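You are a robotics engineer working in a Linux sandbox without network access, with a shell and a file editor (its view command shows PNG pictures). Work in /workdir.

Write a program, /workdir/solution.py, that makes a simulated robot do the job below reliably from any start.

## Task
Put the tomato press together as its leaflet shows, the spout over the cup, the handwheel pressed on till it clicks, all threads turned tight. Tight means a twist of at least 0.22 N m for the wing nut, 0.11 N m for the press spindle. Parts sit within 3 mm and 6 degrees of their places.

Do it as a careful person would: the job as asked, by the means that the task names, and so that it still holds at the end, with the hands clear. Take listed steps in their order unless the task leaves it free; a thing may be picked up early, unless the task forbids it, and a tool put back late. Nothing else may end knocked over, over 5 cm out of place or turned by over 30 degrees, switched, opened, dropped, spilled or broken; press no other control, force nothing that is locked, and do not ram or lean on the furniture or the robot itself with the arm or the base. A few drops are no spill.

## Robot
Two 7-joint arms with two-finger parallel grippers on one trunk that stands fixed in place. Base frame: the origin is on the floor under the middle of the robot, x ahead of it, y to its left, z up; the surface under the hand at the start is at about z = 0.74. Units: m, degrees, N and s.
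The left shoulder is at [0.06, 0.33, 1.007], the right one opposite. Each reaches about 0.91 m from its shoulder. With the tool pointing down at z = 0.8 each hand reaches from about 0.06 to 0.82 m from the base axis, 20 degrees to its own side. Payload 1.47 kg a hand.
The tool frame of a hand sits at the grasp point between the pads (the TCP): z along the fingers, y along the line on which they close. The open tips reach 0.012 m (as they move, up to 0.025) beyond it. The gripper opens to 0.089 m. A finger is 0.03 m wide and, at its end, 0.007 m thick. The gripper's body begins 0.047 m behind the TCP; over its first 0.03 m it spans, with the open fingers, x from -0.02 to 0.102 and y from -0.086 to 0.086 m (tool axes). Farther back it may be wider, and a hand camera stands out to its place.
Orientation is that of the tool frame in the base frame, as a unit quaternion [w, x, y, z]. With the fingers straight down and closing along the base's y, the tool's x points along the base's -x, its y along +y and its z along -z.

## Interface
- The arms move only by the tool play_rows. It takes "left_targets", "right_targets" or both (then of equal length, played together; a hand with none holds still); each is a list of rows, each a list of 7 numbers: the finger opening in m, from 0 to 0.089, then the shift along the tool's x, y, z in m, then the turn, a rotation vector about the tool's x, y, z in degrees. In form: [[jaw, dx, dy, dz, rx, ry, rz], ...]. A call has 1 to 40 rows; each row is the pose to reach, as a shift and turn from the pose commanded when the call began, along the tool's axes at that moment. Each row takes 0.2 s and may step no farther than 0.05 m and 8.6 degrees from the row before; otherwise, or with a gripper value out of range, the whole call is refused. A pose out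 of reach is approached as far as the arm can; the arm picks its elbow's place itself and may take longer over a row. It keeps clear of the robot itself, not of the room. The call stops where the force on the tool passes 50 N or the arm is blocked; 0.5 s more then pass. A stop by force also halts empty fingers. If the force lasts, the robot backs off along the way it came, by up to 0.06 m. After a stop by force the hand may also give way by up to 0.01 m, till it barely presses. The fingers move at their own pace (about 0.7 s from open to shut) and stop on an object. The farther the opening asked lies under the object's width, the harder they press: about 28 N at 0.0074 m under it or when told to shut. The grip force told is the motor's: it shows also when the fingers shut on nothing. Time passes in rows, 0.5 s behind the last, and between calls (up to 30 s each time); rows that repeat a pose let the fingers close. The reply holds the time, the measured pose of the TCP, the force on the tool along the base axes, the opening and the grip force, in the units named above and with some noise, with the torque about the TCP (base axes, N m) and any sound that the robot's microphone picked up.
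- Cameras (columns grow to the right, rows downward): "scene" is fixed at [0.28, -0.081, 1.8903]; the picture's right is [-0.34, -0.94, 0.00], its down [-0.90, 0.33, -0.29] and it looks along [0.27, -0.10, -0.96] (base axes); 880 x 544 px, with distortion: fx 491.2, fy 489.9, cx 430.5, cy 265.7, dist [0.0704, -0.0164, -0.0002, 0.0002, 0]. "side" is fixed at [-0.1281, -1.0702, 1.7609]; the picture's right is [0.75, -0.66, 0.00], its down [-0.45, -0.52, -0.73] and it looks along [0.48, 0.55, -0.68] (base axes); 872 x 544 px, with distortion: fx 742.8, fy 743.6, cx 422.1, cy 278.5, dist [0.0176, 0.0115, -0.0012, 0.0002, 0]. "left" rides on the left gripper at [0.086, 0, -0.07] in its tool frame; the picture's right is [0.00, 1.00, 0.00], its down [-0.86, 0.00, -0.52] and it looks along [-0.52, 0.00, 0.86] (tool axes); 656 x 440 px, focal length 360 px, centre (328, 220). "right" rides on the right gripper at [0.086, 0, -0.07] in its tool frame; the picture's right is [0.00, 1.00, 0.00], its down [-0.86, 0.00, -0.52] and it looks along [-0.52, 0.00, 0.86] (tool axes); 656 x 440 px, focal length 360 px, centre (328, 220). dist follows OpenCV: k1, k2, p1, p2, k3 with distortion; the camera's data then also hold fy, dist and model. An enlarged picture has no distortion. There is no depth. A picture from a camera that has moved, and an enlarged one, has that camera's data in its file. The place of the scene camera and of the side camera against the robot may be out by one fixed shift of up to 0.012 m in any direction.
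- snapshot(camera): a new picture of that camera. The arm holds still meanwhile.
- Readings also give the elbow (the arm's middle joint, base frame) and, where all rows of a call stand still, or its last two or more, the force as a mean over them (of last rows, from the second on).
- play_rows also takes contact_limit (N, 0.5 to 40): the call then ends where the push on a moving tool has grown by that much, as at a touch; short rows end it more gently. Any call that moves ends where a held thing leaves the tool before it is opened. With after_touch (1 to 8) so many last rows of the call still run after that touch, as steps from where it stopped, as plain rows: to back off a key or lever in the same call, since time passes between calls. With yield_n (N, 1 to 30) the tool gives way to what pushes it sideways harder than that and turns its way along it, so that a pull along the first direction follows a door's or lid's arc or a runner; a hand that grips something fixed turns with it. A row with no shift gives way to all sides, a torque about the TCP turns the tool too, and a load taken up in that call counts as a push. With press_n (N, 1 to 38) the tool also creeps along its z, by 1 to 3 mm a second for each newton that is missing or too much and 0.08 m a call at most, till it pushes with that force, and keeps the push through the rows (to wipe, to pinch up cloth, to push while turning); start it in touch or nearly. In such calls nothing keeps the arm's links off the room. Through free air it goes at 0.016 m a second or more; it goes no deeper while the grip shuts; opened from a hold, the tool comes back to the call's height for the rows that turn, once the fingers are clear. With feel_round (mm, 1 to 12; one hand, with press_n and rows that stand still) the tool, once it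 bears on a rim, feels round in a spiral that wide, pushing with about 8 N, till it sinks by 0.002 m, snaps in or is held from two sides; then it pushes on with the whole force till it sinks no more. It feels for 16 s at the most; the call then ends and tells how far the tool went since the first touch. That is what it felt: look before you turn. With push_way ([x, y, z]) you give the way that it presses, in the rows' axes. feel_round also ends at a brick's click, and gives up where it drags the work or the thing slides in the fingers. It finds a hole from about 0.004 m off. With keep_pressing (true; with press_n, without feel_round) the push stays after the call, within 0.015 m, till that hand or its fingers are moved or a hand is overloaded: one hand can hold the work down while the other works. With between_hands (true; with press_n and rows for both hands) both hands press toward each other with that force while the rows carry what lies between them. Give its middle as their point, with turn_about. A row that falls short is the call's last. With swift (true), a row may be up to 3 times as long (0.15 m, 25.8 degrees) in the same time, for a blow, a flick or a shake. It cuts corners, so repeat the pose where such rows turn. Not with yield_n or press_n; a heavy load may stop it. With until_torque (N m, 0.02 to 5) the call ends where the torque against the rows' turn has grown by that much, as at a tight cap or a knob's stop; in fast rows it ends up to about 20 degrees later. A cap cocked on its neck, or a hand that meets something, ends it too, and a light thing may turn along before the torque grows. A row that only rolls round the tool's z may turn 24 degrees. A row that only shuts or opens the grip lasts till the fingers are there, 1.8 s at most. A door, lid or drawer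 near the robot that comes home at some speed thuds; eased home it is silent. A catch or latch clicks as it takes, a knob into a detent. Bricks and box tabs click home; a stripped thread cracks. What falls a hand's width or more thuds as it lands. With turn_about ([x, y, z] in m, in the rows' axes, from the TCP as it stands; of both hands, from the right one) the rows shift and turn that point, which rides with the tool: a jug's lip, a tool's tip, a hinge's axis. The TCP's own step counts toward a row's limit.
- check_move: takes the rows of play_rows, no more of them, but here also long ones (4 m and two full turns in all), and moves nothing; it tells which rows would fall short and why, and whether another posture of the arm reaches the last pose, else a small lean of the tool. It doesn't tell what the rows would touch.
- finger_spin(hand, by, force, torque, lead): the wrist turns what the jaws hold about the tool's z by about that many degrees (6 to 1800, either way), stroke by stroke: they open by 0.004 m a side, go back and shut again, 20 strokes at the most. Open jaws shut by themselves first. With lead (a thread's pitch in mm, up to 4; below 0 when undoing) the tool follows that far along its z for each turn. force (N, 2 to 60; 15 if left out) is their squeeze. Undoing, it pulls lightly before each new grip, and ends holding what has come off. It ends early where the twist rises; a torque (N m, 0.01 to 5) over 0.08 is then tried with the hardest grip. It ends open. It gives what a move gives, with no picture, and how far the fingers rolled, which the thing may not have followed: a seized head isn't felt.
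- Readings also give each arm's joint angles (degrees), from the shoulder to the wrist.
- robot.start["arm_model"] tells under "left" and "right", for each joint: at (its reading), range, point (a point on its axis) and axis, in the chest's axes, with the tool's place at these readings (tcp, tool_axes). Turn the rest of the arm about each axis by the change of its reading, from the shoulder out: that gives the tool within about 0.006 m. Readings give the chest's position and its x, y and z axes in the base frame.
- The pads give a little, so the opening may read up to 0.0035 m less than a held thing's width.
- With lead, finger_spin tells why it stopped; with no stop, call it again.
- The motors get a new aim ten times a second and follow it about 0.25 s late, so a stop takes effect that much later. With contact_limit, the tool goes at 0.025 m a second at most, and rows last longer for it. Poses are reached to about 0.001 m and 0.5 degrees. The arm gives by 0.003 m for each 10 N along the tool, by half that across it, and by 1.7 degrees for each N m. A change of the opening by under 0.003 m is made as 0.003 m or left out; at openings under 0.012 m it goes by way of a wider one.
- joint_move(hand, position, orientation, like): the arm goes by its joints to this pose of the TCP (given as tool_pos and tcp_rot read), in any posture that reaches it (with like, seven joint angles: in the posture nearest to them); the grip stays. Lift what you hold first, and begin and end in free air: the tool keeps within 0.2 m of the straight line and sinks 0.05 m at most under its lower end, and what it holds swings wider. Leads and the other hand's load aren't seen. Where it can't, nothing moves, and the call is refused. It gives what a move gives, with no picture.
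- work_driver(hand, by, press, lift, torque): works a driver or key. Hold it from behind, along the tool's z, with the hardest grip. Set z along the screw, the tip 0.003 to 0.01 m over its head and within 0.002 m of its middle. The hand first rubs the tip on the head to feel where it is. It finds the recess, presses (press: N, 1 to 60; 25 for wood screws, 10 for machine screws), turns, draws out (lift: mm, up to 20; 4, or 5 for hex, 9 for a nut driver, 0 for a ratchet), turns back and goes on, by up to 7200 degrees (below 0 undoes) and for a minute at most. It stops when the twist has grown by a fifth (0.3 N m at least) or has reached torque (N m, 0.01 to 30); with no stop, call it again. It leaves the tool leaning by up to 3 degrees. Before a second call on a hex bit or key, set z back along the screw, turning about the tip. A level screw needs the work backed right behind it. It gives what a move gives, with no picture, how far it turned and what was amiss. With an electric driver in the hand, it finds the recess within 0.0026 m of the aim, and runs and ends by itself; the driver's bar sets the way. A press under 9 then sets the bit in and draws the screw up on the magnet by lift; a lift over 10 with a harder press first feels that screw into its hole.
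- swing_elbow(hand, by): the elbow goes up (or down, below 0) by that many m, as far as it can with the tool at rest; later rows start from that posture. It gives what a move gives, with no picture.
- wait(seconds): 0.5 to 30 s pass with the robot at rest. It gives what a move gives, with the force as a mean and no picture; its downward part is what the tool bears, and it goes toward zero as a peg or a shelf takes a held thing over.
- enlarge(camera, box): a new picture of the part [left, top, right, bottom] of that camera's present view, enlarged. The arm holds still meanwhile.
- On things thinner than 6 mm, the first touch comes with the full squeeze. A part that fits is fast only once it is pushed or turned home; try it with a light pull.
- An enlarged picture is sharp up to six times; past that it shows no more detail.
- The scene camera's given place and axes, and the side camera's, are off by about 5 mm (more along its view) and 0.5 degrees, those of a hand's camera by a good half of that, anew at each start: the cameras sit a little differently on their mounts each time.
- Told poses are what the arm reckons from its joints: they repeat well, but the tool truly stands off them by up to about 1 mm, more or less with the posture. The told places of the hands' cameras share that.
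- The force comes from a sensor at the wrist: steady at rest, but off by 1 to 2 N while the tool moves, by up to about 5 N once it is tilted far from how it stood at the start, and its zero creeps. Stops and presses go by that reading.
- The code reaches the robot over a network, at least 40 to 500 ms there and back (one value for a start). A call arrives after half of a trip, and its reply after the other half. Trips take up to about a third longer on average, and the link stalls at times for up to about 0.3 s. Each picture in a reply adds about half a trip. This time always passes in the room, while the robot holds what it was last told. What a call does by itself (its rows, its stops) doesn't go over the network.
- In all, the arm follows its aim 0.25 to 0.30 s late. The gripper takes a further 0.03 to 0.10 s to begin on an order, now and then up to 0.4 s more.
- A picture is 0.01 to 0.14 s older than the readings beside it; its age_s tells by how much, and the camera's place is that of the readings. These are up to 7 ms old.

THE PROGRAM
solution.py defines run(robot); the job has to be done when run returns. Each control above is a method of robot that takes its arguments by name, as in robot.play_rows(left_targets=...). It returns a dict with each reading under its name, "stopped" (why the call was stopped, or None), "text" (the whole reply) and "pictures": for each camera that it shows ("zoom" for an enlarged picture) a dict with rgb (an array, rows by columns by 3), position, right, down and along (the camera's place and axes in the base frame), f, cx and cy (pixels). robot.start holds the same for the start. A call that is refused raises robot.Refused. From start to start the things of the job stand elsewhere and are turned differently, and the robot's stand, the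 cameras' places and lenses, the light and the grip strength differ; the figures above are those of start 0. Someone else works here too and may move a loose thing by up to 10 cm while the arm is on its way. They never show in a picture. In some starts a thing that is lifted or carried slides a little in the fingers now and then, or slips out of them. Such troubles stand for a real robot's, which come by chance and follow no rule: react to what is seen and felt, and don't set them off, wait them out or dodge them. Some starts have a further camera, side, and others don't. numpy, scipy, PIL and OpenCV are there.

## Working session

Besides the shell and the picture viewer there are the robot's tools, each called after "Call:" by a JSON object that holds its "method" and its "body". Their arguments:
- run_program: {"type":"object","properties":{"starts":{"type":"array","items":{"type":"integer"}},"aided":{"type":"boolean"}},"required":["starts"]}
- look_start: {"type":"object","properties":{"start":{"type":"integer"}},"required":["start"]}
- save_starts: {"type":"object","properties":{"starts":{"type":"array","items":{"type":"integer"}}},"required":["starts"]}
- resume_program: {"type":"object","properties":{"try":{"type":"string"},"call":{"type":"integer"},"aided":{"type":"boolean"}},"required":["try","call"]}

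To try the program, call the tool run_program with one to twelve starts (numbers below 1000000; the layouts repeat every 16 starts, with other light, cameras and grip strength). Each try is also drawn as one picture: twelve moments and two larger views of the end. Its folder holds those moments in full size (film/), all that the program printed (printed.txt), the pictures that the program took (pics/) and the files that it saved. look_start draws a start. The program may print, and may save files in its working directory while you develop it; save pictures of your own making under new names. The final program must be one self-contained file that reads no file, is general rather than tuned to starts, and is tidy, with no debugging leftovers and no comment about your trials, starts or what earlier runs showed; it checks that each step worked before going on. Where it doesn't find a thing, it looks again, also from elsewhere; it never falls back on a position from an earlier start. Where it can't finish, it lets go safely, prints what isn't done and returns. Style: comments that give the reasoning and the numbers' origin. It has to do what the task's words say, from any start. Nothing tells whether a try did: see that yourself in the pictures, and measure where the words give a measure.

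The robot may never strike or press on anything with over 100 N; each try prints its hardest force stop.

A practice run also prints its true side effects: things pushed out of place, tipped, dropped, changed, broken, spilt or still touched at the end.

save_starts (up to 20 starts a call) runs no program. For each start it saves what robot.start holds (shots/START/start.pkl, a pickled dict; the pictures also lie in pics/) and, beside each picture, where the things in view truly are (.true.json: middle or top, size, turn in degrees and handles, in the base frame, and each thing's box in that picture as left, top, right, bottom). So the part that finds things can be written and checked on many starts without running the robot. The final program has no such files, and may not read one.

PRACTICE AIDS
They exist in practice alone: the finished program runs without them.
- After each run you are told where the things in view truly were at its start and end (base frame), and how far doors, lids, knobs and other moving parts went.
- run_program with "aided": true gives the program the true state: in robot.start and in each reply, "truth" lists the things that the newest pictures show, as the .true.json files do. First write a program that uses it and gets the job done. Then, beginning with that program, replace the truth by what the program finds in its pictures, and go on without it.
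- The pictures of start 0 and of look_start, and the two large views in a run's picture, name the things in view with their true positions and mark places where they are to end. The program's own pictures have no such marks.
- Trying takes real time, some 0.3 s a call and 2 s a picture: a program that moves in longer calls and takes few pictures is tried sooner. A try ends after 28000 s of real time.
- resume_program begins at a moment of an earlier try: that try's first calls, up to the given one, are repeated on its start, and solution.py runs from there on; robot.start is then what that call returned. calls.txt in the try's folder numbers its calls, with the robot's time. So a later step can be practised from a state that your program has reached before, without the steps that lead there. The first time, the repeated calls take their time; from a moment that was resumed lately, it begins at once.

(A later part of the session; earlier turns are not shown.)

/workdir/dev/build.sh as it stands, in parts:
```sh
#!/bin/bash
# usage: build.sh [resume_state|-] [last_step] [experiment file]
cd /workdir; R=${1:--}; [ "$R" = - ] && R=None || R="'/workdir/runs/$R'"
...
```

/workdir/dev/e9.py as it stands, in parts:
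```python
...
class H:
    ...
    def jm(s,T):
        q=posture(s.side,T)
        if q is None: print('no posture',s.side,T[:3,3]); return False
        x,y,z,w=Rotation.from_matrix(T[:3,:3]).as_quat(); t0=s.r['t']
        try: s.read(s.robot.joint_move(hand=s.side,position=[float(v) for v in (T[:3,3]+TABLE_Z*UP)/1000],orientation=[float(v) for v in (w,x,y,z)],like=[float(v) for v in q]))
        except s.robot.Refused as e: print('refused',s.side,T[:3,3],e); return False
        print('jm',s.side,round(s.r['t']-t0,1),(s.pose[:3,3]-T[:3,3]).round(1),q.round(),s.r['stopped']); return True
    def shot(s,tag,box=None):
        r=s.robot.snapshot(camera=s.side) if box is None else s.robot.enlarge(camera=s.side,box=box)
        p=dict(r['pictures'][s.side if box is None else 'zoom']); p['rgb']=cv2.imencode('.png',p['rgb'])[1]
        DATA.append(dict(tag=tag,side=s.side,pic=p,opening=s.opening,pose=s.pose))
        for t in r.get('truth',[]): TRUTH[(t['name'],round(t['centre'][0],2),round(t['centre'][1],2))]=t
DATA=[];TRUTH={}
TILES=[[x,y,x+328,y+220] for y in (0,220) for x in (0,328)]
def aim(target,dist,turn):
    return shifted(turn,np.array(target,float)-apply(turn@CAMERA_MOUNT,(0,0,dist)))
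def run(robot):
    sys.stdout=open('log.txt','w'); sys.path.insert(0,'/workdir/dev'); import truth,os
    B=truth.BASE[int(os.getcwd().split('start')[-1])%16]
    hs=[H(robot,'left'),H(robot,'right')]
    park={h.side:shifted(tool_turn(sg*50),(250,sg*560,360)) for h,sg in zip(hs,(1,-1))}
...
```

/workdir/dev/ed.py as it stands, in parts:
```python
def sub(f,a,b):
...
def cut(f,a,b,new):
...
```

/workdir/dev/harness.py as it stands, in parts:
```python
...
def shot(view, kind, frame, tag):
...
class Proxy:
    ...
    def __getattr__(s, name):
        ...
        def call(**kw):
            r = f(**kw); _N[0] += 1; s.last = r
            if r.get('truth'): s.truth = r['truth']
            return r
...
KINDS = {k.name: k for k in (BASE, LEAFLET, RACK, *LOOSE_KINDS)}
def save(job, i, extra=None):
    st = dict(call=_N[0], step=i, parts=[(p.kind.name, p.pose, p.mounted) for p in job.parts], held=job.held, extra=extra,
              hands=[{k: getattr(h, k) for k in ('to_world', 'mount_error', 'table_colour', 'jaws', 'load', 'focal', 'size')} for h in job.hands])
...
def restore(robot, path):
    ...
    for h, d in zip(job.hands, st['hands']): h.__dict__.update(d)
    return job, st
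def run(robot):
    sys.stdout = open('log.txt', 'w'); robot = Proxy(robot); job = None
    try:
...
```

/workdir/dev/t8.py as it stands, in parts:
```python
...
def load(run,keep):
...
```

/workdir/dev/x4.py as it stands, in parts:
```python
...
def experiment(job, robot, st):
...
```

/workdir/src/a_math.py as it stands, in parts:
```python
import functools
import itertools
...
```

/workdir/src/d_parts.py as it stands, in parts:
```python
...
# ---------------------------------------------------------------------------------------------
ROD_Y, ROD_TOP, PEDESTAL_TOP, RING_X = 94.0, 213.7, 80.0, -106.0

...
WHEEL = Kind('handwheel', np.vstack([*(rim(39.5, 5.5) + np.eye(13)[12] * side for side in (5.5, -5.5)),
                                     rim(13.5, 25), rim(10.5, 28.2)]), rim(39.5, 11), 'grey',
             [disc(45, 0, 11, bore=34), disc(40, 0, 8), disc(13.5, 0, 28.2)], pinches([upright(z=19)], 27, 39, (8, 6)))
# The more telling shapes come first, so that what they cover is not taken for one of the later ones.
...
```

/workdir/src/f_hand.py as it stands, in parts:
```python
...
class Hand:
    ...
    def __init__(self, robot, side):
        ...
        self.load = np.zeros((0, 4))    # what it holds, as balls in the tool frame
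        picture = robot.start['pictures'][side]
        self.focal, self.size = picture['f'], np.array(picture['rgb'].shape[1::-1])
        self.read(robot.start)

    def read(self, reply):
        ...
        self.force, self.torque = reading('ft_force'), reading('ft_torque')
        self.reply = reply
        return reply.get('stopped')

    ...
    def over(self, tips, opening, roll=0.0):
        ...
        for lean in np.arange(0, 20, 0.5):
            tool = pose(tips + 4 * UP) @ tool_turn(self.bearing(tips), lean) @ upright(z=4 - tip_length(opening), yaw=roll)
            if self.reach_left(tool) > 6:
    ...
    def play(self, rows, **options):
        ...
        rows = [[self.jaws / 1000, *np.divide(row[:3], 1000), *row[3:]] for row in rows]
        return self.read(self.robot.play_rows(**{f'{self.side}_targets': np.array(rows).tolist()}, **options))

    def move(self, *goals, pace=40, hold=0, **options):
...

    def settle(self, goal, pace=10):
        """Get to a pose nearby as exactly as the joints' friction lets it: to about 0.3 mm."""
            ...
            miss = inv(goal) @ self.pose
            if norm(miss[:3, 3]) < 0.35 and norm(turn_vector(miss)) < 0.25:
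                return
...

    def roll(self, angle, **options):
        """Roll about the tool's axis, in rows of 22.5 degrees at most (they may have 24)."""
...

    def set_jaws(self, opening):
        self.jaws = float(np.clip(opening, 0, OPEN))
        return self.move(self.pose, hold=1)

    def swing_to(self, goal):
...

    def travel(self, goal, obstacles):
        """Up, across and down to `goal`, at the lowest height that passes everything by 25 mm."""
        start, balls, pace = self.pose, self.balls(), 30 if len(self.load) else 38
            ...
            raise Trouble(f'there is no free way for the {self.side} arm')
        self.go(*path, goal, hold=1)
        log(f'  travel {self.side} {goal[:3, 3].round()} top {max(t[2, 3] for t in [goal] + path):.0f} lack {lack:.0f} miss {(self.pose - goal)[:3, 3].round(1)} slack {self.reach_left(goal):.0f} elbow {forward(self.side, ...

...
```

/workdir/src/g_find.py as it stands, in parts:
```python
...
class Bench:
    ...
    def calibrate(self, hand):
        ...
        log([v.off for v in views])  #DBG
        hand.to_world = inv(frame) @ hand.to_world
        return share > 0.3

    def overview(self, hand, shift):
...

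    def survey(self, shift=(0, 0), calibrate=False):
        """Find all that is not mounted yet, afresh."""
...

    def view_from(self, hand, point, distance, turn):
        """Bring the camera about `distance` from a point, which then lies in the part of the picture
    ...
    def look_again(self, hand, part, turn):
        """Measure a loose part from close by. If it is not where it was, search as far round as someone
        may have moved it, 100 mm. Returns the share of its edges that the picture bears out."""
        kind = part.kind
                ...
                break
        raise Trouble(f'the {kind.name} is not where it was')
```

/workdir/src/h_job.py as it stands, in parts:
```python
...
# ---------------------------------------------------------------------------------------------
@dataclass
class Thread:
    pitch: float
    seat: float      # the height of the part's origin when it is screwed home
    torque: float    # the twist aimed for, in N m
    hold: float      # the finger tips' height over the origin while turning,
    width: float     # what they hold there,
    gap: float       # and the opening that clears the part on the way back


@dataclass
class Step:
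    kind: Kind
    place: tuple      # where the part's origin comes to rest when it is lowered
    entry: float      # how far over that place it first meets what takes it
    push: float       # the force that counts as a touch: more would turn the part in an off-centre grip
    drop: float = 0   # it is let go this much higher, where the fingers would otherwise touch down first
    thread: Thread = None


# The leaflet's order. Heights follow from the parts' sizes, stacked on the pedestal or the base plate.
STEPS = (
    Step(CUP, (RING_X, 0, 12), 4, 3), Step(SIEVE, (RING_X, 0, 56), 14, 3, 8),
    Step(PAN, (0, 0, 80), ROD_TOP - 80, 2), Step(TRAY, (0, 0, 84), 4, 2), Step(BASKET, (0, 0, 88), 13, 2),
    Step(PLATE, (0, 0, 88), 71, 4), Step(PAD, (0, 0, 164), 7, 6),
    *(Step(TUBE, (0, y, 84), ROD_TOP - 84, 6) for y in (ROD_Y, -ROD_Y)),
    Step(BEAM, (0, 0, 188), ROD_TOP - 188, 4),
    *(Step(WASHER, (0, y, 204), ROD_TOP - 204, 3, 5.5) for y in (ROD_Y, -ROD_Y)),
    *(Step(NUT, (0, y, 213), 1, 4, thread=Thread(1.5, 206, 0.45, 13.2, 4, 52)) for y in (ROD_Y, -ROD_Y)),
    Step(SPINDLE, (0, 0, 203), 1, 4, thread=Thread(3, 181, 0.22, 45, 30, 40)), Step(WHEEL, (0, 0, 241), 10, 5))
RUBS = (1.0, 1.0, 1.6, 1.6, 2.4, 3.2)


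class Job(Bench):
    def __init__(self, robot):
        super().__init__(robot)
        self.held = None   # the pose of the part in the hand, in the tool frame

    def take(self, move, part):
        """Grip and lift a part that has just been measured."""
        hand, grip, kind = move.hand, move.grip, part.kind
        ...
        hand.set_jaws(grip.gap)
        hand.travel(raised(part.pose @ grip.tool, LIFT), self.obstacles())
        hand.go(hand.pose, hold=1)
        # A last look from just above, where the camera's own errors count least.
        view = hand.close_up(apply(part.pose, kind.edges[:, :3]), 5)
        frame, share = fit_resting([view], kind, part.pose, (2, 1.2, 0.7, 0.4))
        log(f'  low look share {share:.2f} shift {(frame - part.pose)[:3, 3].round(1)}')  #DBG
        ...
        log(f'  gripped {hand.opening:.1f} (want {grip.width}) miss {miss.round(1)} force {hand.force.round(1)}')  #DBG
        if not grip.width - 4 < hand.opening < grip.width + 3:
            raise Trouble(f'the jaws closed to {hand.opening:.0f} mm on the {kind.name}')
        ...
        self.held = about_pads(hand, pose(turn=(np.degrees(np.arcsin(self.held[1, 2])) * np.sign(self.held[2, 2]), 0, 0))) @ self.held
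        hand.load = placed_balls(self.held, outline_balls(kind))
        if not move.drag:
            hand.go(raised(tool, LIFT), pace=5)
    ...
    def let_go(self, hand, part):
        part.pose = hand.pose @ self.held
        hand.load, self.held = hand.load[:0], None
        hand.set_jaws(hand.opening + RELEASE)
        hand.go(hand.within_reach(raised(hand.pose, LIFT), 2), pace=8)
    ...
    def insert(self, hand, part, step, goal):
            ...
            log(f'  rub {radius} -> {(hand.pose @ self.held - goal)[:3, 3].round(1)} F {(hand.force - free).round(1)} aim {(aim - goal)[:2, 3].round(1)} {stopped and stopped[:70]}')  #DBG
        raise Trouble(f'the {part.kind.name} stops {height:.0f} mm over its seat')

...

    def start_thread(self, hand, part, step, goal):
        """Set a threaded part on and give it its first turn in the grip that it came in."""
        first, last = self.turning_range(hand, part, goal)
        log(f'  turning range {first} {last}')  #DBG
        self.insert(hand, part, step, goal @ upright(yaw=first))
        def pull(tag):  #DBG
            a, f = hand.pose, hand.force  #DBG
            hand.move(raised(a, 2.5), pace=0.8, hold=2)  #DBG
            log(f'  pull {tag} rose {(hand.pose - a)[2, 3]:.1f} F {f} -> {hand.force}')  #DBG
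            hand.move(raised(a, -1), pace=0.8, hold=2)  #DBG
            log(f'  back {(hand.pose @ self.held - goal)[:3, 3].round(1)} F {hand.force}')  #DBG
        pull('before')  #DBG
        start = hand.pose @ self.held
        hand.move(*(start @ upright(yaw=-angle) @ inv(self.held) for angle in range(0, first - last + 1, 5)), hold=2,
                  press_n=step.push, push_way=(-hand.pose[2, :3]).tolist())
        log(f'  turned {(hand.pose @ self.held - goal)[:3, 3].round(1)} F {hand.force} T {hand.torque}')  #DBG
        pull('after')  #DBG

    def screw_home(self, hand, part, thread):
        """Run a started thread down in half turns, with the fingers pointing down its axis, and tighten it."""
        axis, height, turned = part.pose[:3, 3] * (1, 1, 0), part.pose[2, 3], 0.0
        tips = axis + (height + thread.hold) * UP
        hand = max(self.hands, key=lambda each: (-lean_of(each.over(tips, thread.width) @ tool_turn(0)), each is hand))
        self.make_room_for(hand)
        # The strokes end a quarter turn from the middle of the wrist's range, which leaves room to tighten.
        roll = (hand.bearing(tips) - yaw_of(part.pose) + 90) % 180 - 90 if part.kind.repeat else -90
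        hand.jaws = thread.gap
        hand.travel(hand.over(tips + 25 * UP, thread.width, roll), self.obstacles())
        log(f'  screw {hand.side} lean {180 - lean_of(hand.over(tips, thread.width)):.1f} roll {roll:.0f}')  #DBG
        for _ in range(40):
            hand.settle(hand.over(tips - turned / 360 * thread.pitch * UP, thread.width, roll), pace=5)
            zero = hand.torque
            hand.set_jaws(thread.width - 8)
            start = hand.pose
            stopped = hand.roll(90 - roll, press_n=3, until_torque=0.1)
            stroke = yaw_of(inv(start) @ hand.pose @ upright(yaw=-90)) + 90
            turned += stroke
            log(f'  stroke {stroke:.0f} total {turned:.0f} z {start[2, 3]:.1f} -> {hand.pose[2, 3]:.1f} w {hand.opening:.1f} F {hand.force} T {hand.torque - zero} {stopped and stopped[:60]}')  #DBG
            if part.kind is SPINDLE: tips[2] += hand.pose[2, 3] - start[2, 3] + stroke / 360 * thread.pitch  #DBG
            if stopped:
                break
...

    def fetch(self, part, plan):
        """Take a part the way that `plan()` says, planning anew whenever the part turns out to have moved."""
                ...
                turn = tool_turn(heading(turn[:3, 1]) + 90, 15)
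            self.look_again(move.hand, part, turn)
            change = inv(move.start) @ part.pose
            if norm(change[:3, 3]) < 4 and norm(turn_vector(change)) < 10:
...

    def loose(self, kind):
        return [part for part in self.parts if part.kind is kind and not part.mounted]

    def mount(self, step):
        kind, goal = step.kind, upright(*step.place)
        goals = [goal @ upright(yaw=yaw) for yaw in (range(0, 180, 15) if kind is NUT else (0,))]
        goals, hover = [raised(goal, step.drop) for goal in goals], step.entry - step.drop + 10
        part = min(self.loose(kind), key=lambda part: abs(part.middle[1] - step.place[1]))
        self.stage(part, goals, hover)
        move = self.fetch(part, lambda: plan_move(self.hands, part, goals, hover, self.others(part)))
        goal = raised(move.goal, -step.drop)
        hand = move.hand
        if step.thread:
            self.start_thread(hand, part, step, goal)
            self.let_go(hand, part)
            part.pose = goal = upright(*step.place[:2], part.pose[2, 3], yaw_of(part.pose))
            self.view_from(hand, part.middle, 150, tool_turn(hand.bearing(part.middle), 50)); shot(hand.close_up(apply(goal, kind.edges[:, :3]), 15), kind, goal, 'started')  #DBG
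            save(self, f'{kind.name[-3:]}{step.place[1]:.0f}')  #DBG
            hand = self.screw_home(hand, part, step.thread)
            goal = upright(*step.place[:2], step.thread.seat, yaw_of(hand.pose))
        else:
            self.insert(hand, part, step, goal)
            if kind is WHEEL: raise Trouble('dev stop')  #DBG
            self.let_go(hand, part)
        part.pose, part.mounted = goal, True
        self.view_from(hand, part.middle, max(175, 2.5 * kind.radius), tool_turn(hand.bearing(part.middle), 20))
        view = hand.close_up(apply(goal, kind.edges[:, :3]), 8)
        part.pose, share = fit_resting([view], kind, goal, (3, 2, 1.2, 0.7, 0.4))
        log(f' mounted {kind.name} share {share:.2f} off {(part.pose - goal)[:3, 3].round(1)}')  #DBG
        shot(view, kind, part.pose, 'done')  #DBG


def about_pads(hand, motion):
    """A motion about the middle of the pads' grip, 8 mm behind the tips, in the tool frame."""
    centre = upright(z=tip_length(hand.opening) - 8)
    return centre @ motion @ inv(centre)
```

```bash
cd /workdir; grep -h "moved by" runs/015_start*/log.txt | awk '{print}' | grep -E "[0-9]{2}\.|[3-9]\.[0-9]? " | head; cat > dev/p.py <<'EOF'
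from ed import *
cut('h_job', '@dataclass\nclass Thread', '    def take(self', '''@dataclass
class Thread:
    pitch: float
    torque: float    # the twist aimed for in N m: twice what counts as tight, since the reading chatters
    hold: float      # the finger tips' height over the part's origin while they turn it,
    width: float     # what they hold there,
    gap: float       # and the opening that clears the part on the way back


@dataclass
class Step:
    kind: Kind
    place: tuple      # where the part's origin comes to rest when it is lowered
    entry: float      # how far over that place it first meets what takes it
    push: float       # the force that counts as a touch: more would turn the part in an off-centre grip
    drop: float = 0   # it is let go this much higher, where the fingers would otherwise touch down first
    thread: Thread = None


# The leaflet's order. Heights follow from the parts' sizes, stacked on the pedestal or the base plate.
STEPS = (
    Step(CUP, (RING_X, 0, 12), 4, 3), Step(SIEVE, (RING_X, 0, 56), 14, 3, 8),
    Step(PAN, (0, 0, 80), ROD_TOP - 80, 2), Step(TRAY, (0, 0, 84), 4, 2), Step(BASKET, (0, 0, 88), 13, 2),
    Step(PLATE, (0, 0, 88), 71, 4), Step(PAD, (0, 0, 164), 7, 6),
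    *(Step(TUBE, (0, y, 84), ROD_TOP - 84, 6) for y in (ROD_Y, -ROD_Y)),
    Step(BEAM, (0, 0, 188), ROD_TOP - 188, 4),
    *(Step(WASHER, (0, y, 204), ROD_TOP - 204, 3, 5.5) for y in (ROD_Y, -ROD_Y)),
    *(Step(NUT, (0, y, 213.5), 1, 4, thread=Thread(1.5, 0.44, 13.2, 4, 52)) for y in (ROD_Y, -ROD_Y)),
    Step(SPINDLE, (0, 0, 202.5), 2, 4, thread=Thread(4, 0.22, 45.5, 30, 40)), Step(WHEEL, (0, 0, 239.7), 12, 3))
THREAD_TURNS = 5                        # from where nut or spindle takes to where it seats: 7.5 and 20 mm
RUBS = (1.0, 1.0, 1.6, 1.6, 2.4, 3.2)   # radii of the circles that search for a hole; parts have about 1 mm of play
TRIES = 5                               # for each step


def about_pads(hand, motion):
    """A motion about the middle of the pads' grip, 8 mm behind the tips, in the tool frame."""
    centre = upright(z=tip_length(hand.opening) - 8)
    return centre @ motion @ inv(centre)


class Job(Bench):
    def __init__(self, robot):
        super().__init__(robot)
        self.troubles = (Trouble, robot.Refused)
        self.in_hand = None   # the move under way and its part
        self.held = None      # that part's pose in the tool frame

''')
sub('h_job', "        hand.travel(raised(part.pose @ grip.tool, LIFT), self.obstacles())\n", "        hand.travel(raised(part.pose @ grip.tool, LIFT), self.obstacles(), feel=True)\n")
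sub('h_job', "        hand.load = placed_balls(self.held, outline_balls(kind))\n        if not move.drag:", "        hand.load, self.in_hand = placed_balls(self.held, outline_balls(kind)), (move, part)\n        if not move.drag:")
sub('h_job', "        if not grip.width - 4 < hand.opening < grip.width + 3:", "        if not hand.holds(grip.width):")
sub('h_job', "        hand.go(hand.pose, hold=1)\n        view = hand.close_up(apply(hand.pose @ before", "        hand.go(hand.pose, hold=1)\n        if not hand.holds(self.in_hand[0].grip.width):\n            raise Trouble(f'the {kind.name} is no longer in the fingers')\n        view = hand.close_up(apply(hand.pose @ before")
sub('h_job', "        hand.load, self.held = hand.load[:0], None\n", "        hand.load, self.in_hand, self.held = hand.load[:0], None, None\n")
sub('h_job', "        raise Trouble(f'the {part.kind.name} stops {height:.0f} mm over its seat')", "        hand.move(raised(aim, step.entry + 10) @ inv(self.held), pace=4)\n        raise Trouble(f'the {part.kind.name} stops {height:.0f} mm over its seat')")
cut('h_job', '    def start_thread(', '    def fetch(', '''    def start_thread(self, hand, part, step, goal):
        """Set a threaded part on and give it its first turn in the grip that it came in. Returns its pose."""
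        first, last = self.turning_range(hand, part, goal)
        log(f'  turning range {first} {last}')  #DBG
        for _ in range(3):
            self.insert(hand, part, step, goal @ upright(yaw=first))
            start = hand.pose @ self.held
            hand.move(*(start @ upright(yaw=-angle) @ inv(self.held) for angle in range(0, first - last + 1, 5)), hold=2,
                      **hand.pushing(step.push))
            height = self.height_over(hand, goal)
            log(f'  turned {(hand.pose @ self.held - goal)[:3, 3].round(1)} F {hand.force} T {hand.torque}')  #DBG
            hand.rest(4, **hand.pushing(step.push, UP))
            log(f'  pulled {(hand.pose @ self.held - goal)[:3, 3].round(1)} F {hand.force} T {hand.torque}')  #DBG
            if self.height_over(hand, goal) < height + 2:   # a light pull does not lift it: the thread has taken
                return raised(goal, step.thread.pitch * (last - first) / 360) @ upright(yaw=last)
        raise Trouble(f'the thread of the {part.kind.name} does not take')

    def screw_home(self, part, step):
        """Run a started thread down in half turns, with the fingers along its axis, and tighten it."""
        thread, hand = step.thread, self.nearer_hand(part)
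        if not self.sits(hand, part, part.pose):
            raise Trouble(f'the {part.kind.name} is not on its thread')

        def tool(above=0.0):
            return hand.over((*step.place[:2], part.pose[2, 3] + thread.hold + above), thread.width, roll)

        def turn_left():
            return 360 * (THREAD_TURNS + (part.pose[2, 3] - step.place[2]) / thread.pitch)

        # Strokes end a quarter turn past the middle of the wrist's range, which leaves room to tighten.
        roll = (hand.bearing(part.middle) - yaw_of(part.pose) + 90) % 180 - 90 if part.kind.repeat else -90
        hand.jaws = thread.gap
        hand.travel(tool(25), self.obstacles())
        log(f'  screw {hand.side} lean {180 - lean_of(tool()):.1f} roll {roll:.0f}')  #DBG
        tight = False
        while not tight and turn_left() > -400:
            hand.settle(tool(), pace=5, within=0.6)
            start, zero = hand.pose, hand.torque[2]
            hand.set_jaws(thread.width - 8)
            if not hand.holds(thread.width):
                raise Trouble(f'the jaws closed to {hand.opening:.0f} mm on the {part.kind.name}')
            # A free thread takes 0.04 N m. The stop comes 0.3 s late, so the stroke that may meet the seat is slow.
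            stopped = hand.roll(90 - roll, 22.5 if turn_left() > 250 else 8, until_torque=0.1, **hand.pushing(3))
            log(f'  stroke left {turn_left():.0f} z {start[2, 3]:.1f} -> {hand.pose[2, 3]:.1f} w {hand.opening:.1f} F {hand.force} T {hand.torque} {stopped and stopped[:60]}')  #DBG
            tight = stopped and hand.tighten(zero + thread.torque)
            stroke = (yaw_of(inv(start) @ hand.pose) + 30) % 360 - 30
            part.pose = part.pose @ upright(z=-thread.pitch * stroke / 360, yaw=-stroke)
            hand.set_jaws(thread.gap)
            if not tight:
                back = 180 * round((roll + stroke) / 180 + 0.1)   # wings look the same after half a turn
                hand.roll(-back)
                roll += stroke - back
        hand.go(hand.within_reach(raised(hand.pose, 25)), pace=8)
        log(f'  tight {tight} left {turn_left():.0f}')  #DBG
        if not tight or turn_left() > 300:
            raise Trouble(f'the {part.kind.name} ' + ('binds before it seats' if tight else 'does not come tight'))

    def press_home(self, part):
        """Press on the handwheel's hub with the shut fingers, harder and harder till it snaps on."""
        hand, top = self.nearer_hand(part), apply(part.pose, WHEEL_TOP * UP)

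        def snapped():
            return any(word in each.heard for each in self.hands for word in ('snap', 'click'))

        hand.jaws = 0.0
        hand.travel(hand.over(top + 15 * UP, 0), self.obstacles())
        hand.settle(hand.over(top + 4 * UP, 0), within=0.6)
        if not hand.move(hand.over(top - 4 * UP, 0), pace=1.2, contact_limit=3):
            raise Trouble('the fingers do not feel the handwheel')
        log(f'  press {hand.side} lean {180 - lean_of(hand.pose):.1f} at {hand.pose[:3, 3]}')  #DBG
        for force in (15, 25, 32, 38):
            hand.rest(10, **hand.pushing(force))
            log(f'  pressed {hand.pose[:3, 3]} F {hand.force} {hand.heard}')  #DBG
            if snapped():
                break
        # press_n ends at 38 N. Plain rows add about 1 N for each mm, and the robot stops them at 50 N.
        for _ in range(8):
            if snapped() or norm(hand.force) > 46 or hand.move(raised(hand.pose, -1.5), hold=2):
                break
            log(f'  pressed more {hand.pose[:3, 3]} F {hand.force} {hand.heard}')  #DBG
        hand.rest(10, **hand.pushing(1))   # eases off; the arm's aim lies far under the wheel by now
        hand.go(hand.over(top + 25 * UP, 0), pace=8)
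        if not snapped():
            raise Trouble('the handwheel has not clicked')

    def nearer_hand(self, part):
        hand = min(self.hands, key=lambda each: norm(part.middle - each.shoulder))
        self.make_room_for(hand)
        return hand

''')
cut('h_job', '    def loose(', None, '''    def mount(self, step):
        """Fetch a part and put it in its place; a thread is only started. Returns the part."""
        kind, goal = step.kind, upright(*step.place)
        for hand in self.hands:
            hand.heard = ''
        loose = [part for part in self.parts if part.kind is kind and not part.mounted]
        if not loose:
            # It is nowhere on the table, so it may have slipped into its place, or just not been made out there.
            part = Part(kind, goal)
            if not self.sits(self.nearer_hand(part), part, goal, 0.45):
                raise Trouble(f'the {kind.name} is nowhere to be seen')
            self.parts.append(part)
            return part
        goals = [raised(goal, step.drop) @ upright(yaw=yaw) for yaw in (range(0, 180, 15) if kind is NUT else (0,))]
        hover = step.entry - step.drop + 10
        part = min(loose, key=lambda part: abs(part.middle[1] - step.place[1]))
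        self.stage(part, goals, hover)
        move = self.fetch(part, lambda: plan_move(self.hands, part, goals, hover, self.others(part)))
        goal = raised(move.goal, -step.drop)
        if step.thread:
            goal = self.start_thread(move.hand, part, step, goal)
        else:
            self.insert(move.hand, part, step, goal)
        self.let_go(move.hand, part)
        if not self.sits(move.hand, part, goal):
            raise Trouble(f'the {kind.name} is not seen in its place')
        return part

    def recover(self):
        """After trouble: free the hands, and see where things are now."""
        for hand in self.hands:
            hand.rest(2)
            if not len(hand.load):
                hand.set_jaws(hand.opening + RELEASE)
                hand.move(hand.within_reach(raised(hand.pose, LIFT), 2), pace=8)
        if self.in_hand:
            move, part = self.in_hand
            if move.hand.holds(move.grip.width) and not move.drag:
                self.set_down(move.hand, part, move.start)
            else:
                self.let_go(move.hand, part)
                part.pose = shifted(move.start, (part.pose - move.start)[:3, 3] * (1, 1, 0))
            if self.look_again(move.hand, part, tool_turn(move.hand.bearing(part.middle), 20)):
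                return
        if self.parts:
            self.take_stock()

    def persist(self, action, *arguments):
        """Do something, and after any trouble tidy up and try again."""
        for attempt in range(TRIES):
            try:
                if attempt:
                    self.recover()
                return action(*arguments)
            except self.troubles as trouble:
                log('TROUBLE', trouble); save(self, f't{_N[0]}')  #DBG
                print(f'Trouble: {trouble}.')
        raise Trouble(f'{TRIES} tries have failed')

    def do(self, step):
        part = self.persist(self.mount, step)
        if step.thread:
            self.persist(self.screw_home, part, step)
        if step.kind is WHEEL:
            self.persist(self.press_home, part)

    def withdraw(self):
        """Put down what may still be in a hand, and take both hands away."""
        if self.in_hand:
            move, part = self.in_hand
            with contextlib.suppress(*self.troubles):
                self.set_down(move.hand, part, move.start)
        for hand in self.hands:
            with contextlib.suppress(*self.troubles):
                hand.set_jaws(hand.opening + RELEASE)
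                self.park(hand)


def run(robot):
    job, left = Job(robot), list(STEPS)
    try:
        job.persist(job.get_bearings)
        while left:
            save(job, len(STEPS) - len(left))  #DBG
            job.do(left[0])
            left.pop(0)
        print('The press is put together.')
    except Trouble as trouble:
        print(f'Giving up: {trouble}. Not done: {", ".join(step.kind.name for step in left)}.')
    job.withdraw()
''')
sub('h_job', '''            self.look_again(move.hand, part, turn)
''', '''            if not self.look_again(move.hand, part, turn):
                raise Trouble(f'the {part.kind.name} is not where it was')
''')
sub('a_math', 'import functools', 'import contextlib\nimport functools')
sub('d_parts', 'ROD_Y, ROD_TOP, PEDESTAL_TOP, RING_X = 94.0, 213.7, 80.0, -106.0', 'ROD_Y, ROD_TOP, PEDESTAL_TOP, RING_X, WHEEL_TOP = 94.0, 213.7, 80.0, -106.0, 28.2')
sub('d_parts', 'rim(10.5, 28.2)', 'rim(10.5, WHEEL_TOP)')
sub('d_parts', 'disc(13.5, 0, 28.2)', 'disc(13.5, 0, WHEEL_TOP)')
# hand
sub('f_hand', "        self.reply = reply\n", "        self.heard += str(reply.get('heard', ''))\n        self.reply = reply  #DBG\n")
sub('f_hand', "        picture = robot.start['pictures'][side]\n", "        self.heard = ''                 # the sounds told in its replies\n        picture = robot.start['pictures'][side]\n")
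sub('f_hand', "        return self.read(self.robot.play_rows(**{f'{self.side}_targets': np.array(rows).tolist()}, **options))\n", '''        stopped = self.read(self.robot.play_rows(**{f'{self.side}_targets': np.array(rows).tolist()}, **options))
        if stopped and 'left the tool' in stopped:
            raise Trouble(f'the part slipped out of the {self.side} hand')
        return stopped

    def rest(self, rows, **options):
        return self.play(np.zeros((rows, 6)), **options)

    def pushing(self, force, way=-UP):
        """The options that keep up a push, by default straight down."""
        return dict(press_n=force, push_way=(way @ self.pose[:3, :3]).tolist())

    def holds(self, width):
        """The pads give by up to 3.5 mm; on nothing the jaws close by all the 8 mm that they are told to."""
        return max(1.5, width - 4) < self.opening < width + 3
''')
sub('f_hand', "    def settle(self, goal, pace=10):", "    def settle(self, goal, pace=10, within=0.35):")
sub('f_hand', "if norm(miss[:3, 3]) < 0.35 and norm(turn_vector(miss)) < 0.25:", "if max(norm(miss[:3, 3]), 1.4 * norm(turn_vector(miss))) < within:")
cut('f_hand', '    def roll(', '    def set_jaws(', '''    def roll(self, angle, pace=22.5, **options):
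        """Roll clockwise about the tool's axis; such rows may turn by 24 degrees."""
        angles = np.linspace(0, angle, int(abs(angle) / (pace + 0.1)) + 2)[1:]
        return self.play([(0, 0, 0, 0, 0, each) for each in (*angles, angle)], **options)

    def tighten(self, torque):
        """Roll on by up to 48 degrees, till the torque reads this much. Under load single readings
        scatter by 0.06 N m, so a high one is checked against three more."""
        for _ in range(16):
            self.roll(3)
            readings = [self.torque[2]]
            while np.mean(readings) > torque:
                if len(readings) == 4:
                    log('  tightened', readings)  #DBG
                    return True
                self.rest(1)
                readings.append(self.torque[2])
            log('  tighten', readings)  #DBG
        return False

''')
sub('f_hand', "        return self.move(self.pose, hold=1)\n", "        self.rest(2)\n")
sub('f_hand', "tool = pose(tips + 4 * UP) @", "tool = pose(tips + 4 * UP) @")
sub('f_hand', "    def travel(self, goal, obstacles):\n        \"\"\"Up, across and down to `goal`, at the lowest height that passes everything by 25 mm.\"\"\"", "    def travel(self, goal, obstacles, feel=False):\n        \"\"\"Up, across and down to `goal`, at the lowest height that passes everything by 25 mm.\n        With `feel` it goes slowly and stops at a touch, in case a thing has been put in its way.\"\"\"")
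sub('f_hand', "        self.go(*path, goal, hold=1)\n", "        self.go(*path, goal, hold=1, **(dict(contact_limit=6) if feel else {}))\n")
# bench
cut('g_find', '    def survey(', '    def view_from(', '''    def survey(self, views):
        """Find in these pictures whatever is not known yet."""
        fine, coarse = (Sweep(views, (0, 0), WORK_AREA + 20, cell) for cell in (1.25, 2.5))
        for kind in (LEAFLET, RACK, *LOOSE_KINDS):
            for rest in kind.rests:
                while self.lacks(kind):
                    sweep = coarse if kind.radius > 80 else fine
                    frame = self.sighting(sweep, views, kind, turned_rests(kind, rest), self.parts)
                    if frame is None:
                        break
                    self.parts.append(Part(kind, frame, mounted=kind in (LEAFLET, RACK)))
        log('survey', [(p.kind.name, p.middle[:2].round().tolist(), round(yaw_of(p.pose))) for p in self.parts])  #DBG

    def lacks(self, kind):
        return sum(part.kind is kind for part in self.parts) < kind.count

    def take_stock(self, views=None):
        """Find all loose things afresh. If some are not seen, look again from other places."""
        for shift in ((0, 0), (-70, -60), (70, 60)):
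            views = views or [view for hand in self.hands for view in self.overview(hand, shift)]
            if shift == (0, 0):
                self.parts = [part for part in self.parts if part.mounted]
            self.survey(views)
            if not any(self.lacks(kind) for kind in (LEAFLET, RACK, *LOOSE_KINDS)):
                return
            views = None

    def get_bearings(self):
        if not self.parts:
            self.find_base()
        views = []
        for hand in self.hands:
            self.calibrate(hand)
            views += self.overview(hand, (0, 0))
        self.take_stock(views)

''')
sub('g_find', "        hand.to_world = inv(frame) @ hand.to_world\n        return share > 0.3\n", "        if share < 0.3:\n            raise Trouble(f'the {hand.side} camera does not make out the base')\n        hand.to_world = inv(frame) @ hand.to_world\n")
sub('g_find', "may have moved it, 100 mm. Returns the share of its edges that the picture bears out.", "may have moved it, 100 mm. Tells whether it was found.")
sub('g_find', "                    return share\n", "                    return True\n")
sub('g_find', "        raise Trouble(f'the {kind.name} is not where it was')\n", '''        return False

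    def sits(self, hand, part, goal, least_share=0.3):
        """See whether the part sits within 3 mm of `goal`, from up to three sides, and note it if so."""
        kind, middle = part.kind, apply(goal, part.kind.middle)
        for swing in (0, 60, -60):
            self.view_from(hand, middle, max(175, 2.5 * kind.radius), tool_turn(hand.bearing(middle) + swing, 20))
            view = hand.close_up(apply(goal, kind.edges[:, :3]), 8)
            turns = range(0, 180, 10) if kind is NUT else (0,)
            frame, share = max((fit_resting([view], kind, goal @ upright(yaw=turn), (3, 2, 1.2, 0.7, 0.4)) for turn in turns),
                               key=lambda found: found[1])
            log(f' mounted {kind.name} share {share:.2f} off {(frame - goal)[:3, 3].round(1)} yaw {wrap(yaw_of(frame) - yaw_of(goal)):.1f}')  #DBG
            shot(view, kind, frame, 'done')  #DBG
            if share > least_share and norm((frame - goal)[:3, 3]) < 3:
                part.pose, part.mounted = frame, True
                return True
        return False
''')
EOF
cd dev; python3 p.py; cd ..
python3 - <<'EOF'
s=open('/workdir/dev/harness.py').read()
i=s.index('def run(robot):')
s=s[:i]+'''real_run = run
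def run(robot):
    sys.stdout = open('log.txt', 'w'); robot = Proxy(robot); job = None
    try:
        if not RESUME and 'experiment' not in globals(): real_run(robot)
        else:
            if RESUME: job, st = restore(robot, RESUME)
            else: job, st = Job(robot), None; job.get_bearings()
            if 'experiment' in globals(): experiment(job, robot, st)
            else:
                if not isinstance(st['step'], int): job.recover()
                for i in range(st.get('index', st['step']), min(LAST + 1, len(STEPS))):
                    save(job, i); job.do(STEPS[i])
                save(job, i + 1)
                if i == 15: job.withdraw()
    except Exception as e:
        log('EXC', traceback.format_exc() if not isinstance(e, Trouble) else e)
        if job: save(job, 'end')
    log('END real', time.time() - _T0, 'cpu', time.process_time())
    sys.stdout.close(); sys.stdout = sys.__stdout__
'''
s=s.replace("def save(job, i, extra=None):\n","_I = [0]\ndef save(job, i, extra=None):\n    if isinstance(i, int): _I[0] = i\n    m = job.in_hand and (job.hands.index(job.in_hand[0].hand), job.parts.index(job.in_hand[1]), job.in_hand[0].grip.__dict__, job.in_hand[0].start, job.in_hand[0].goal, job.in_hand[0].drag)\n")
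s=s.replace("held=job.held, extra=extra,","held=job.held, extra=extra, index=_I[0], move=m,")
s=s.replace("    return job, st\n","    m = st.get('move'); _I[0] = st.get('index', 0)\n    if m: job.in_hand = Move(0, job.hands[m[0]], Grip(**m[2]), *m[3:]), job.parts[m[1]]\n    return job, st\n")
s=s.replace("r = f(**kw); _N[0] += 1; s.last = r","r = f(**kw); _N[0] += 1; s.last = r\n            if r.get('heard'): log('HEARD', r['heard'])")
open('/workdir/dev/harness.py','w').write(s)
EOF
dev/build.sh - 99; grep -n "def loose\|self.loose" src/*.py
```

```text
(no output)
```

```bash
cd /workdir; cat > dev/p.py <<'EOF'
from ed import *
cut('h_job', "        loose = [part for part in self.parts if part.kind is kind", "        goals = [raised(goal", '''        part = Part(kind, goal)
        if self.lacks(kind) and self.sits(self.nearer_hand(part), part, goal, 0.5):
            self.parts.append(part)   # it slipped out of the fingers right into its place
            return part
        loose = [part for part in self.parts if part.kind is kind and not part.mounted]
        if not loose:
            raise Trouble(f'the {kind.name} is nowhere to be seen')
''')
sub('f_hand', 'dict(contact_limit=6)', 'dict(contact_limit=8)')
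EOF
cd dev; python3 p.py; cd ..; dev/build.sh - 99
```

```text
(no output)
```

Call:
{"method": "run_program", "body": {"starts": [33,34,35,36,37,38,40,41,42,44,45,46]}}

```text
start 33: the program ran to its end; ended at 3238 s after 1540 calls; force stops 0; side effects: none; picture: runs/022_start33/film.png
truly, at the start (base frame, m): juice cup middle [0.408, 0.094, 0.77], turned -50.0 degrees; seed sieve middle [0.513, 0.343, 0.75], turned -124.0 degrees; juice pan middle [0.669, 0.264, 0.751], turned -89.0 degrees; drain tray middle [0.709, 0.49, 0.749], turned 25.0 degrees; press basket middle [0.564, -0.186, 0.776], turned 10.0 degrees; pressing plate middle [0.697, -0.19, 0.781], turned -80.0 degrees; thrust pad middle [0.712, -0.423, 0.749], turned -118.0 degrees; spacer tube middle [0.662, -0.294, 0.814], turned -93.0 degrees; washer middle [0.592, -0.291, 0.772], turned -93.0 degrees; spacer tube middle [0.719, -0.298, 0.814], turned -93.0 degrees; washer middle [0.589, -0.345, 0.772], turned -93.0 degrees; crossbeam middle [0.759, 0.005, 0.748], turned 91.0 degrees; wing nut middle [0.444, -0.26, 0.751], turned 19.0 degrees; wing nut middle [0.912, -0.193, 0.751], turned -151.0 degrees; press spindle middle [0.583, -0.455, 0.753], turned -79.0 degrees; handwheel middle [0.814, -0.199, 0.754], turned -91.0 degrees
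truly, at the end (base frame, m): juice cup middle [0.564, 0.016, 0.782], turned -51.0 degrees; seed sieve middle [0.564, 0.016, 0.806], turned 114.0 degrees; juice pan middle [0.658, 0.014, 0.831], turned -90.0 degrees; drain tray middle [0.669, 0.014, 0.833], turned -21.0 degrees; press basket middle [0.669, 0.015, 0.864], turned 114.0 degrees; pressing plate middle [0.67, 0.015, 0.869], turned -65.0 degrees; thrust pad middle [0.669, 0.015, 0.913], turned -87.0 degrees; spacer tube middle [0.669, -0.079, 0.876], turned -89.0 degrees; washer middle [0.67, 0.109, 0.945], turned -71.0 degrees; spacer tube middle [0.67, 0.109, 0.876], turned -69.0 degrees; washer middle [0.669, -0.08, 0.945], turned -79.0 degrees; crossbeam middle [0.669, 0.014, 0.936], turned 90.0 degrees; wing nut middle [0.67, -0.079, 0.957], turned 50.0 degrees; wing nut middle [0.67, 0.109, 0.957], turned -159.0 degrees; press spindle middle [0.669, 0.014, 0.957], turned -74.0 degrees; handwheel middle [0.669, 0.014, 0.992], turned -76.0 degrees

start 34: the simulator could not run this start; take another

start 35: the program ran to its end; ended at 2083 s after 1001 calls; force stops 0; side effects: none; picture: runs/022_start35/film.png
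truly, at the start (base frame, m): juice cup middle [0.449, -0.041, 0.77], turned -151.0 degrees; seed sieve middle [0.472, 0.054, 0.75], turned -93.0 degrees; juice pan middle [0.713, 0.177, 0.751], turned -89.0 degrees; drain tray middle [0.651, 0.387, 0.749], turned -57.0 degrees; press basket middle [0.423, -0.273, 0.776], turned -168.0 degrees; pressing plate middle [0.778, -0.296, 0.781], turned -88.0 degrees; thrust pad middle [0.608, -0.351, 0.749], turned 37.0 degrees; spacer tube middle [0.628, -0.406, 0.814], turned -92.0 degrees; washer middle [0.558, -0.404, 0.772], turned -92.0 degrees; spacer tube middle [0.685, -0.407, 0.814], turned -92.0 degrees; washer middle [0.556, -0.458, 0.772], turned -92.0 degrees; crossbeam middle [0.791, -0.067, 0.748], turned -85.0 degrees; wing nut middle [0.665, -0.292, 0.751], turned 105.0 degrees; wing nut middle [0.653, -0.567, 0.751], turned -116.0 degrees; press spindle middle [0.786, -0.481, 0.753], turned -160.0 degrees; handwheel middle [0.86, -0.435, 0.754], turned 21.0 degrees
truly, at the end (base frame, m): juice cup middle [0.564, -0.086, 0.782], turned -151.0 degrees; seed sieve middle [0.564, -0.085, 0.806], turned -109.0 degrees; juice pan middle [0.657, -0.086, 0.831], turned -90.0 degrees; drain tray middle [0.67, -0.085, 0.833], turned -87.0 degrees; press basket middle [0.67, -0.083, 0.864], turned -155.0 degrees; pressing plate middle [0.67, -0.083, 0.869], turned -70.0 degrees; thrust pad middle [0.671, -0.083, 0.913], turned -158.0 degrees; spacer tube middle [0.671, 0.009, 0.876], turned -62.0 degrees; washer middle [0.671, 0.009, 0.945], turned -41.0 degrees; spacer tube middle [0.67, -0.179, 0.876], turned -77.0 degrees; washer middle [0.67, -0.178, 0.945], turned -54.0 degrees; crossbeam middle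 [0.67, -0.084, 0.936], turned -90.0 degrees; wing nut middle [0.67, 0.009, 0.957], turned -114.0 degrees; wing nut middle [0.67, -0.179, 0.957], turned -148.0 degrees; press spindle middle [0.67, -0.084, 0.957], turned -72.0 degrees; handwheel middle [0.67, -0.084, 0.992], turned 51.0 degrees

start 36: the simulator could not run this start; take another

start 37: the simulator could not run this start; take another

start 38: the program did not end by itself; ended at 121 s after 93 calls; force stops 0; side effects: none; picture: runs/022_start38/film.png
truly, at the start (base frame, m): juice cup middle [0.402, 0.071, 0.77], turned 27.0 degrees; seed sieve middle [0.431, 0.228, 0.75], turned -98.0 degrees; juice pan middle [0.68, 0.28, 0.751], turned 1.0 degrees; drain tray middle [0.412, 0.476, 0.749], turned 142.0 degrees; press basket middle [0.397, -0.108, 0.776], turned 61.0 degrees; pressing plate middle [0.585, -0.181, 0.781], turned -83.0 degrees; thrust pad middle [0.676, -0.445, 0.749], turned 161.0 degrees; spacer tube middle [0.64, -0.306, 0.814], turned -84.0 degrees; washer middle [0.571, -0.313, 0.772], turned -84.0 degrees; spacer tube middle [0.697, -0.3, 0.814], turned -84.0 degrees; washer middle [0.576, -0.367, 0.772], turned -84.0 degrees; crossbeam middle [0.784, 0.057, 0.748], turned -88.0 degrees; wing nut middle [0.354, -0.226, 0.751], turned -48.0 degrees; wing nut middle [0.484, -0.227, 0.751], turned 91.0 degrees; press spindle middle [0.738, -0.174, 0.753], turned 77.0 degrees; handwheel middle [0.902, -0.221, 0.754], turned 19.0 degrees
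truly, at the end (base frame, m): juice cup middle [0.402, 0.071, 0.77], turned 27.0 degrees; seed sieve middle [0.431, 0.228, 0.75], turned -98.0 degrees; juice pan middle [0.68, 0.28, 0.751], turned 1.0 degrees; drain tray middle [0.412, 0.476, 0.749], turned 142.0 degrees; press basket middle [0.397, -0.108, 0.776], turned 61.0 degrees; pressing plate middle [0.585, -0.181, 0.781], turned -83.0 degrees; thrust pad middle [0.676, -0.445, 0.749], turned 161.0 degrees; spacer tube middle [0.64, -0.306, 0.814], turned -84.0 degrees; washer middle [0.571, -0.313, 0.772], turned -84.0 degrees; spacer tube middle [0.697, -0.3, 0.814], turned -84.0 degrees; washer middle [0.576, -0.367, 0.772], turned -84.0 degrees; crossbeam middle [0.784, 0.057, 0.748], turned -88.0 degrees; wing nut middle [0.354, -0.226, 0.751], turned -48.0 degrees; wing nut middle [0.484, -0.227, 0.751], turned 91.0 degrees; press spindle middle [0.738, -0.174, 0.753], turned 77.0 degrees; handwheel middle [0.902, -0.221, 0.754], turned 19.0 degrees

start 40: the program ran to its end; ended at 1360 s after 641 calls; force stops 0; side effects: none; picture: runs/022_start40/film.png
truly, at the start (base frame, m): juice cup middle [0.368, -0.227, 0.77], turned 40.0 degrees; seed sieve middle [0.445, -0.027, 0.75], turned -160.0 degrees; juice pan middle [0.652, 0.027, 0.751], turned -90.0 degrees; drain tray middle [0.494, 0.229, 0.749], turned 131.0 degrees; press basket middle [0.4, -0.414, 0.776], turned 94.0 degrees; pressing plate middle [0.706, -0.481, 0.781], turned -92.0 degrees; thrust pad middle [0.617, -0.705, 0.749], turned 57.0 degrees; spacer tube middle [0.55, -0.573, 0.814], turned -90.0 degrees; washer middle [0.48, -0.573, 0.772], turned -90.0 degrees; spacer tube middle [0.607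, -0.573, 0.814], turned -90.0 degrees; washer middle [0.48, -0.627, 0.772], turned -90.0 degrees; crossbeam middle [0.74, -0.211, 0.748], turned -80.0 degrees; wing nut middle [0.684, -0.612, 0.751], turned -124.0 degrees; wing nut middle [0.38, -0.672, 0.751], turned -89.0 degrees; press spindle middle [0.784, -0.612, 0.753], turned -11.0 degrees; handwheel middle [0.901, -0.461, 0.754], turned -134.0 degrees
truly, at the end (base frame, m): juice cup middle [0.515, -0.236, 0.782], turned 40.0 degrees; seed sieve middle [0.514, -0.236, 0.806], turned 124.0 degrees; juice pan middle [0.606, -0.236, 0.831], turned -90.0 degrees; drain tray middle [0.618, -0.235, 0.833], turned 131.0 degrees; press basket middle [0.619, -0.235, 0.864], turned 124.0 degrees; pressing plate middle [0.619, -0.236, 0.869], turned -62.0 degrees; thrust pad middle [0.619, -0.235, 0.913], turned 56.0 degrees; spacer tube middle [0.619, -0.14, 0.876], turned -45.0 degrees; washer middle [0.48, -0.573, 0.772], turned -90.0 degrees; spacer tube middle [0.619, -0.329, 0.876], turned -62.0 degrees; washer middle [0.48, -0.627, 0.772], turned -90.0 degrees; crossbeam middle [0.74, -0.211, 0.748], turned -80.0 degrees; wing nut middle [0.684, -0.612, 0.751], turned -124.0 degrees; wing nut middle [0.38, -0.672, 0.751], turned -89.0 degrees; press spindle middle [0.784, -0.612, 0.753], turned -11.0 degrees; handwheel middle [0.901, -0.461, 0.754], turned -134.0 degrees

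start 41: the simulator could not run this start; take another

start 42: the simulator could not run this start; take another

start 44: the simulator could not run this start; take another

start 45: the simulator could not run this start; take another

start 46: the program ran to its end; ended at 2235 s after 1021 calls; force stops 0; side effects: none; picture: runs/022_start46/film.png
truly, at the start (base frame, m): juice cup middle [0.425, 0.226, 0.77], turned -174.0 degrees; seed sieve middle [0.464, 0.104, 0.75], turned 114.0 degrees; juice pan middle [0.69, 0.499, 0.751], turned 64.0 degrees; drain tray middle [0.442, 0.378, 0.749], turned 167.0 degrees; press basket middle [0.574, -0.08, 0.776], turned -96.0 degrees; pressing plate middle [0.829, -0.099, 0.781], turned 176.0 degrees; thrust pad middle [0.482, -0.106, 0.749], turned 104.0 degrees; spacer tube middle [0.628, -0.184, 0.814], turned -86.0 degrees; washer middle [0.558, -0.189, 0.772], turned -86.0 degrees; spacer tube middle [0.685, -0.18, 0.814], turned -86.0 degrees; washer middle [0.562, -0.243, 0.772], turned -86.0 degrees; crossbeam middle [0.789, 0.173, 0.748], turned -88.0 degrees; wing nut middle [0.758, -0.343, 0.751], turned -169.0 degrees; wing nut middle [0.658, -0.32, 0.751], turned -98.0 degrees; press spindle middle [0.588, -0.375, 0.753], turned -98.0 degrees; handwheel middle [0.819, -0.226, 0.754], turned 158.0 degrees
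truly, at the end (base frame, m): juice cup middle [0.564, 0.115, 0.782], turned 176.0 degrees; seed sieve middle [0.564, 0.115, 0.806], turned 129.0 degrees; juice pan middle [0.658, 0.115, 0.831], turned -90.0 degrees; drain tray middle [0.67, 0.116, 0.833], turned -162.0 degrees; press basket middle [0.67, 0.117, 0.864], turned -97.0 degrees; pressing plate middle [0.67, 0.116, 0.869], turned -168.0 degrees; thrust pad middle [0.67, 0.116, 0.913], turned 104.0 degrees; spacer tube middle [0.669, 0.022, 0.876], turned -70.0 degrees; washer middle [0.67, 0.21, 0.945], turned -89.0 degrees; spacer tube middle [0.67, 0.21, 0.876], turned -53.0 degrees; washer middle [0.67, 0.022, 0.945], turned -78.0 degrees; crossbeam middle [0.67, 0.116, 0.936], turned -90.0 degrees; wing nut middle [0.67, 0.022, 0.957], turned -139.0 degrees; wing nut middle [0.67, 0.21, 0.957], turned -160.0 degrees; press spindle middle [0.67, 0.116, 0.957], turned -129.0 degrees; handwheel middle [0.67, 0.116, 0.992], turned 173.0 degrees
```

```bash
cd /workdir; free -m; nproc; ls runs | tail -14; for s in 33 35 38 40 46; do echo == $s; grep -E "TROUBLE|HEARD|Giving|put together|END|EXC|tight |moved by \[ *-?[0-9]{2}|moved by .* -?[0-9]{2}\." runs/022_start$s/log.txt | cut -c1-200; tail -3 runs/022_start$s/printed.txt | cut -c1-300; done
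```

```text
               total        used        free      shared  buff/cache   available
Mem:            3984         294        3780          13          67        3690
Swap:              0           0           0
2
020_start7
021_start7
022_start33
022_start34
022_start35
022_start36
022_start37
022_start38
022_start40
022_start41
022_start42
022_start44
022_start45
022_start46
== 33
[224] TROUBLE the tray stops 4 mm over its seat
[290] HEARD thud
[290] TROUBLE the part slipped out of the left hand
[487] TROUBLE the tube stops 13 mm over its seat
[543] TROUBLE the tube stops 12 mm over its seat
[601] TROUBLE the tube stops 9 mm over its seat
[659] TROUBLE the tube stops 9 mm over its seat
[722] TROUBLE the part slipped out of the right hand
[774] TROUBLE the tube stops 5 mm over its seat
[831] TROUBLE the tube stops 5 mm over its seat
[861] TROUBLE the jaws closed to 9 mm on the tube
[990] TROUBLE the part slipped out of the left hand
[1240]   tight True left -25
[1364]   tight True left -26
[1487]   tight True left 9
[1534] HEARD snap
The press is put together.
[1540] END real 4514.83 cpu 134.39
== 35
[171] TROUBLE the part slipped out of the left hand
[284] TROUBLE the plate is no longer where it was
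[698]   tight True left -26
[824]   tight True left -46
[957]   tight True left -1
[995] HEARD snap
The press is put together.
[1001] END real 2993.37 cpu 111.88
== 38
== 40
[381] TROUBLE the right arm stopped: stopped in row 7 (right hand): the force on the tool changed by as much as was asked; the commanded pose now lies on the row's line, as far along as the tool got
[445] TROUBLE the right arm stopped: stopped in row 8 (right hand): the force on the tool changed by as much as was asked; the commanded pose now lies on the row's line, as far along as the tool got
[509] TROUBLE the right arm stopped: stopped in row 8 (right hand): the force on the tool changed by as much as was asked; the commanded pose now lies on the row's line, as far along as the tool got
[573] TROUBLE the right arm stopped: stopped in row 8 (right hand): the force on the tool changed by as much as was asked; the commanded pose now lies on the row's line, as far along as the tool got
[637] TROUBLE the right arm stopped: stopped in row 7 (right hand): the force on the tool changed by as much as was asked; the commanded pose now lies on the row's line, as far along as the tool got
Giving up: 5 tries have failed. Not done: crossbeam, washer, washer, wing nut, wing nut, spindle, handwheel.
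[641] END real 1785.05 cpu 137.9
== 46
[109] TROUBLE the part slipped out of the right hand
[571] TROUBLE the thread of the wing nut does not take
[602] TROUBLE the part slipped out of the right hand
[733]   tight True left -26
[864]   tight True left -46
[972]   tight True left -1
[1015] HEARD snap
The press is put together.
[1021] END real 3119.46 cpu 94.55
```

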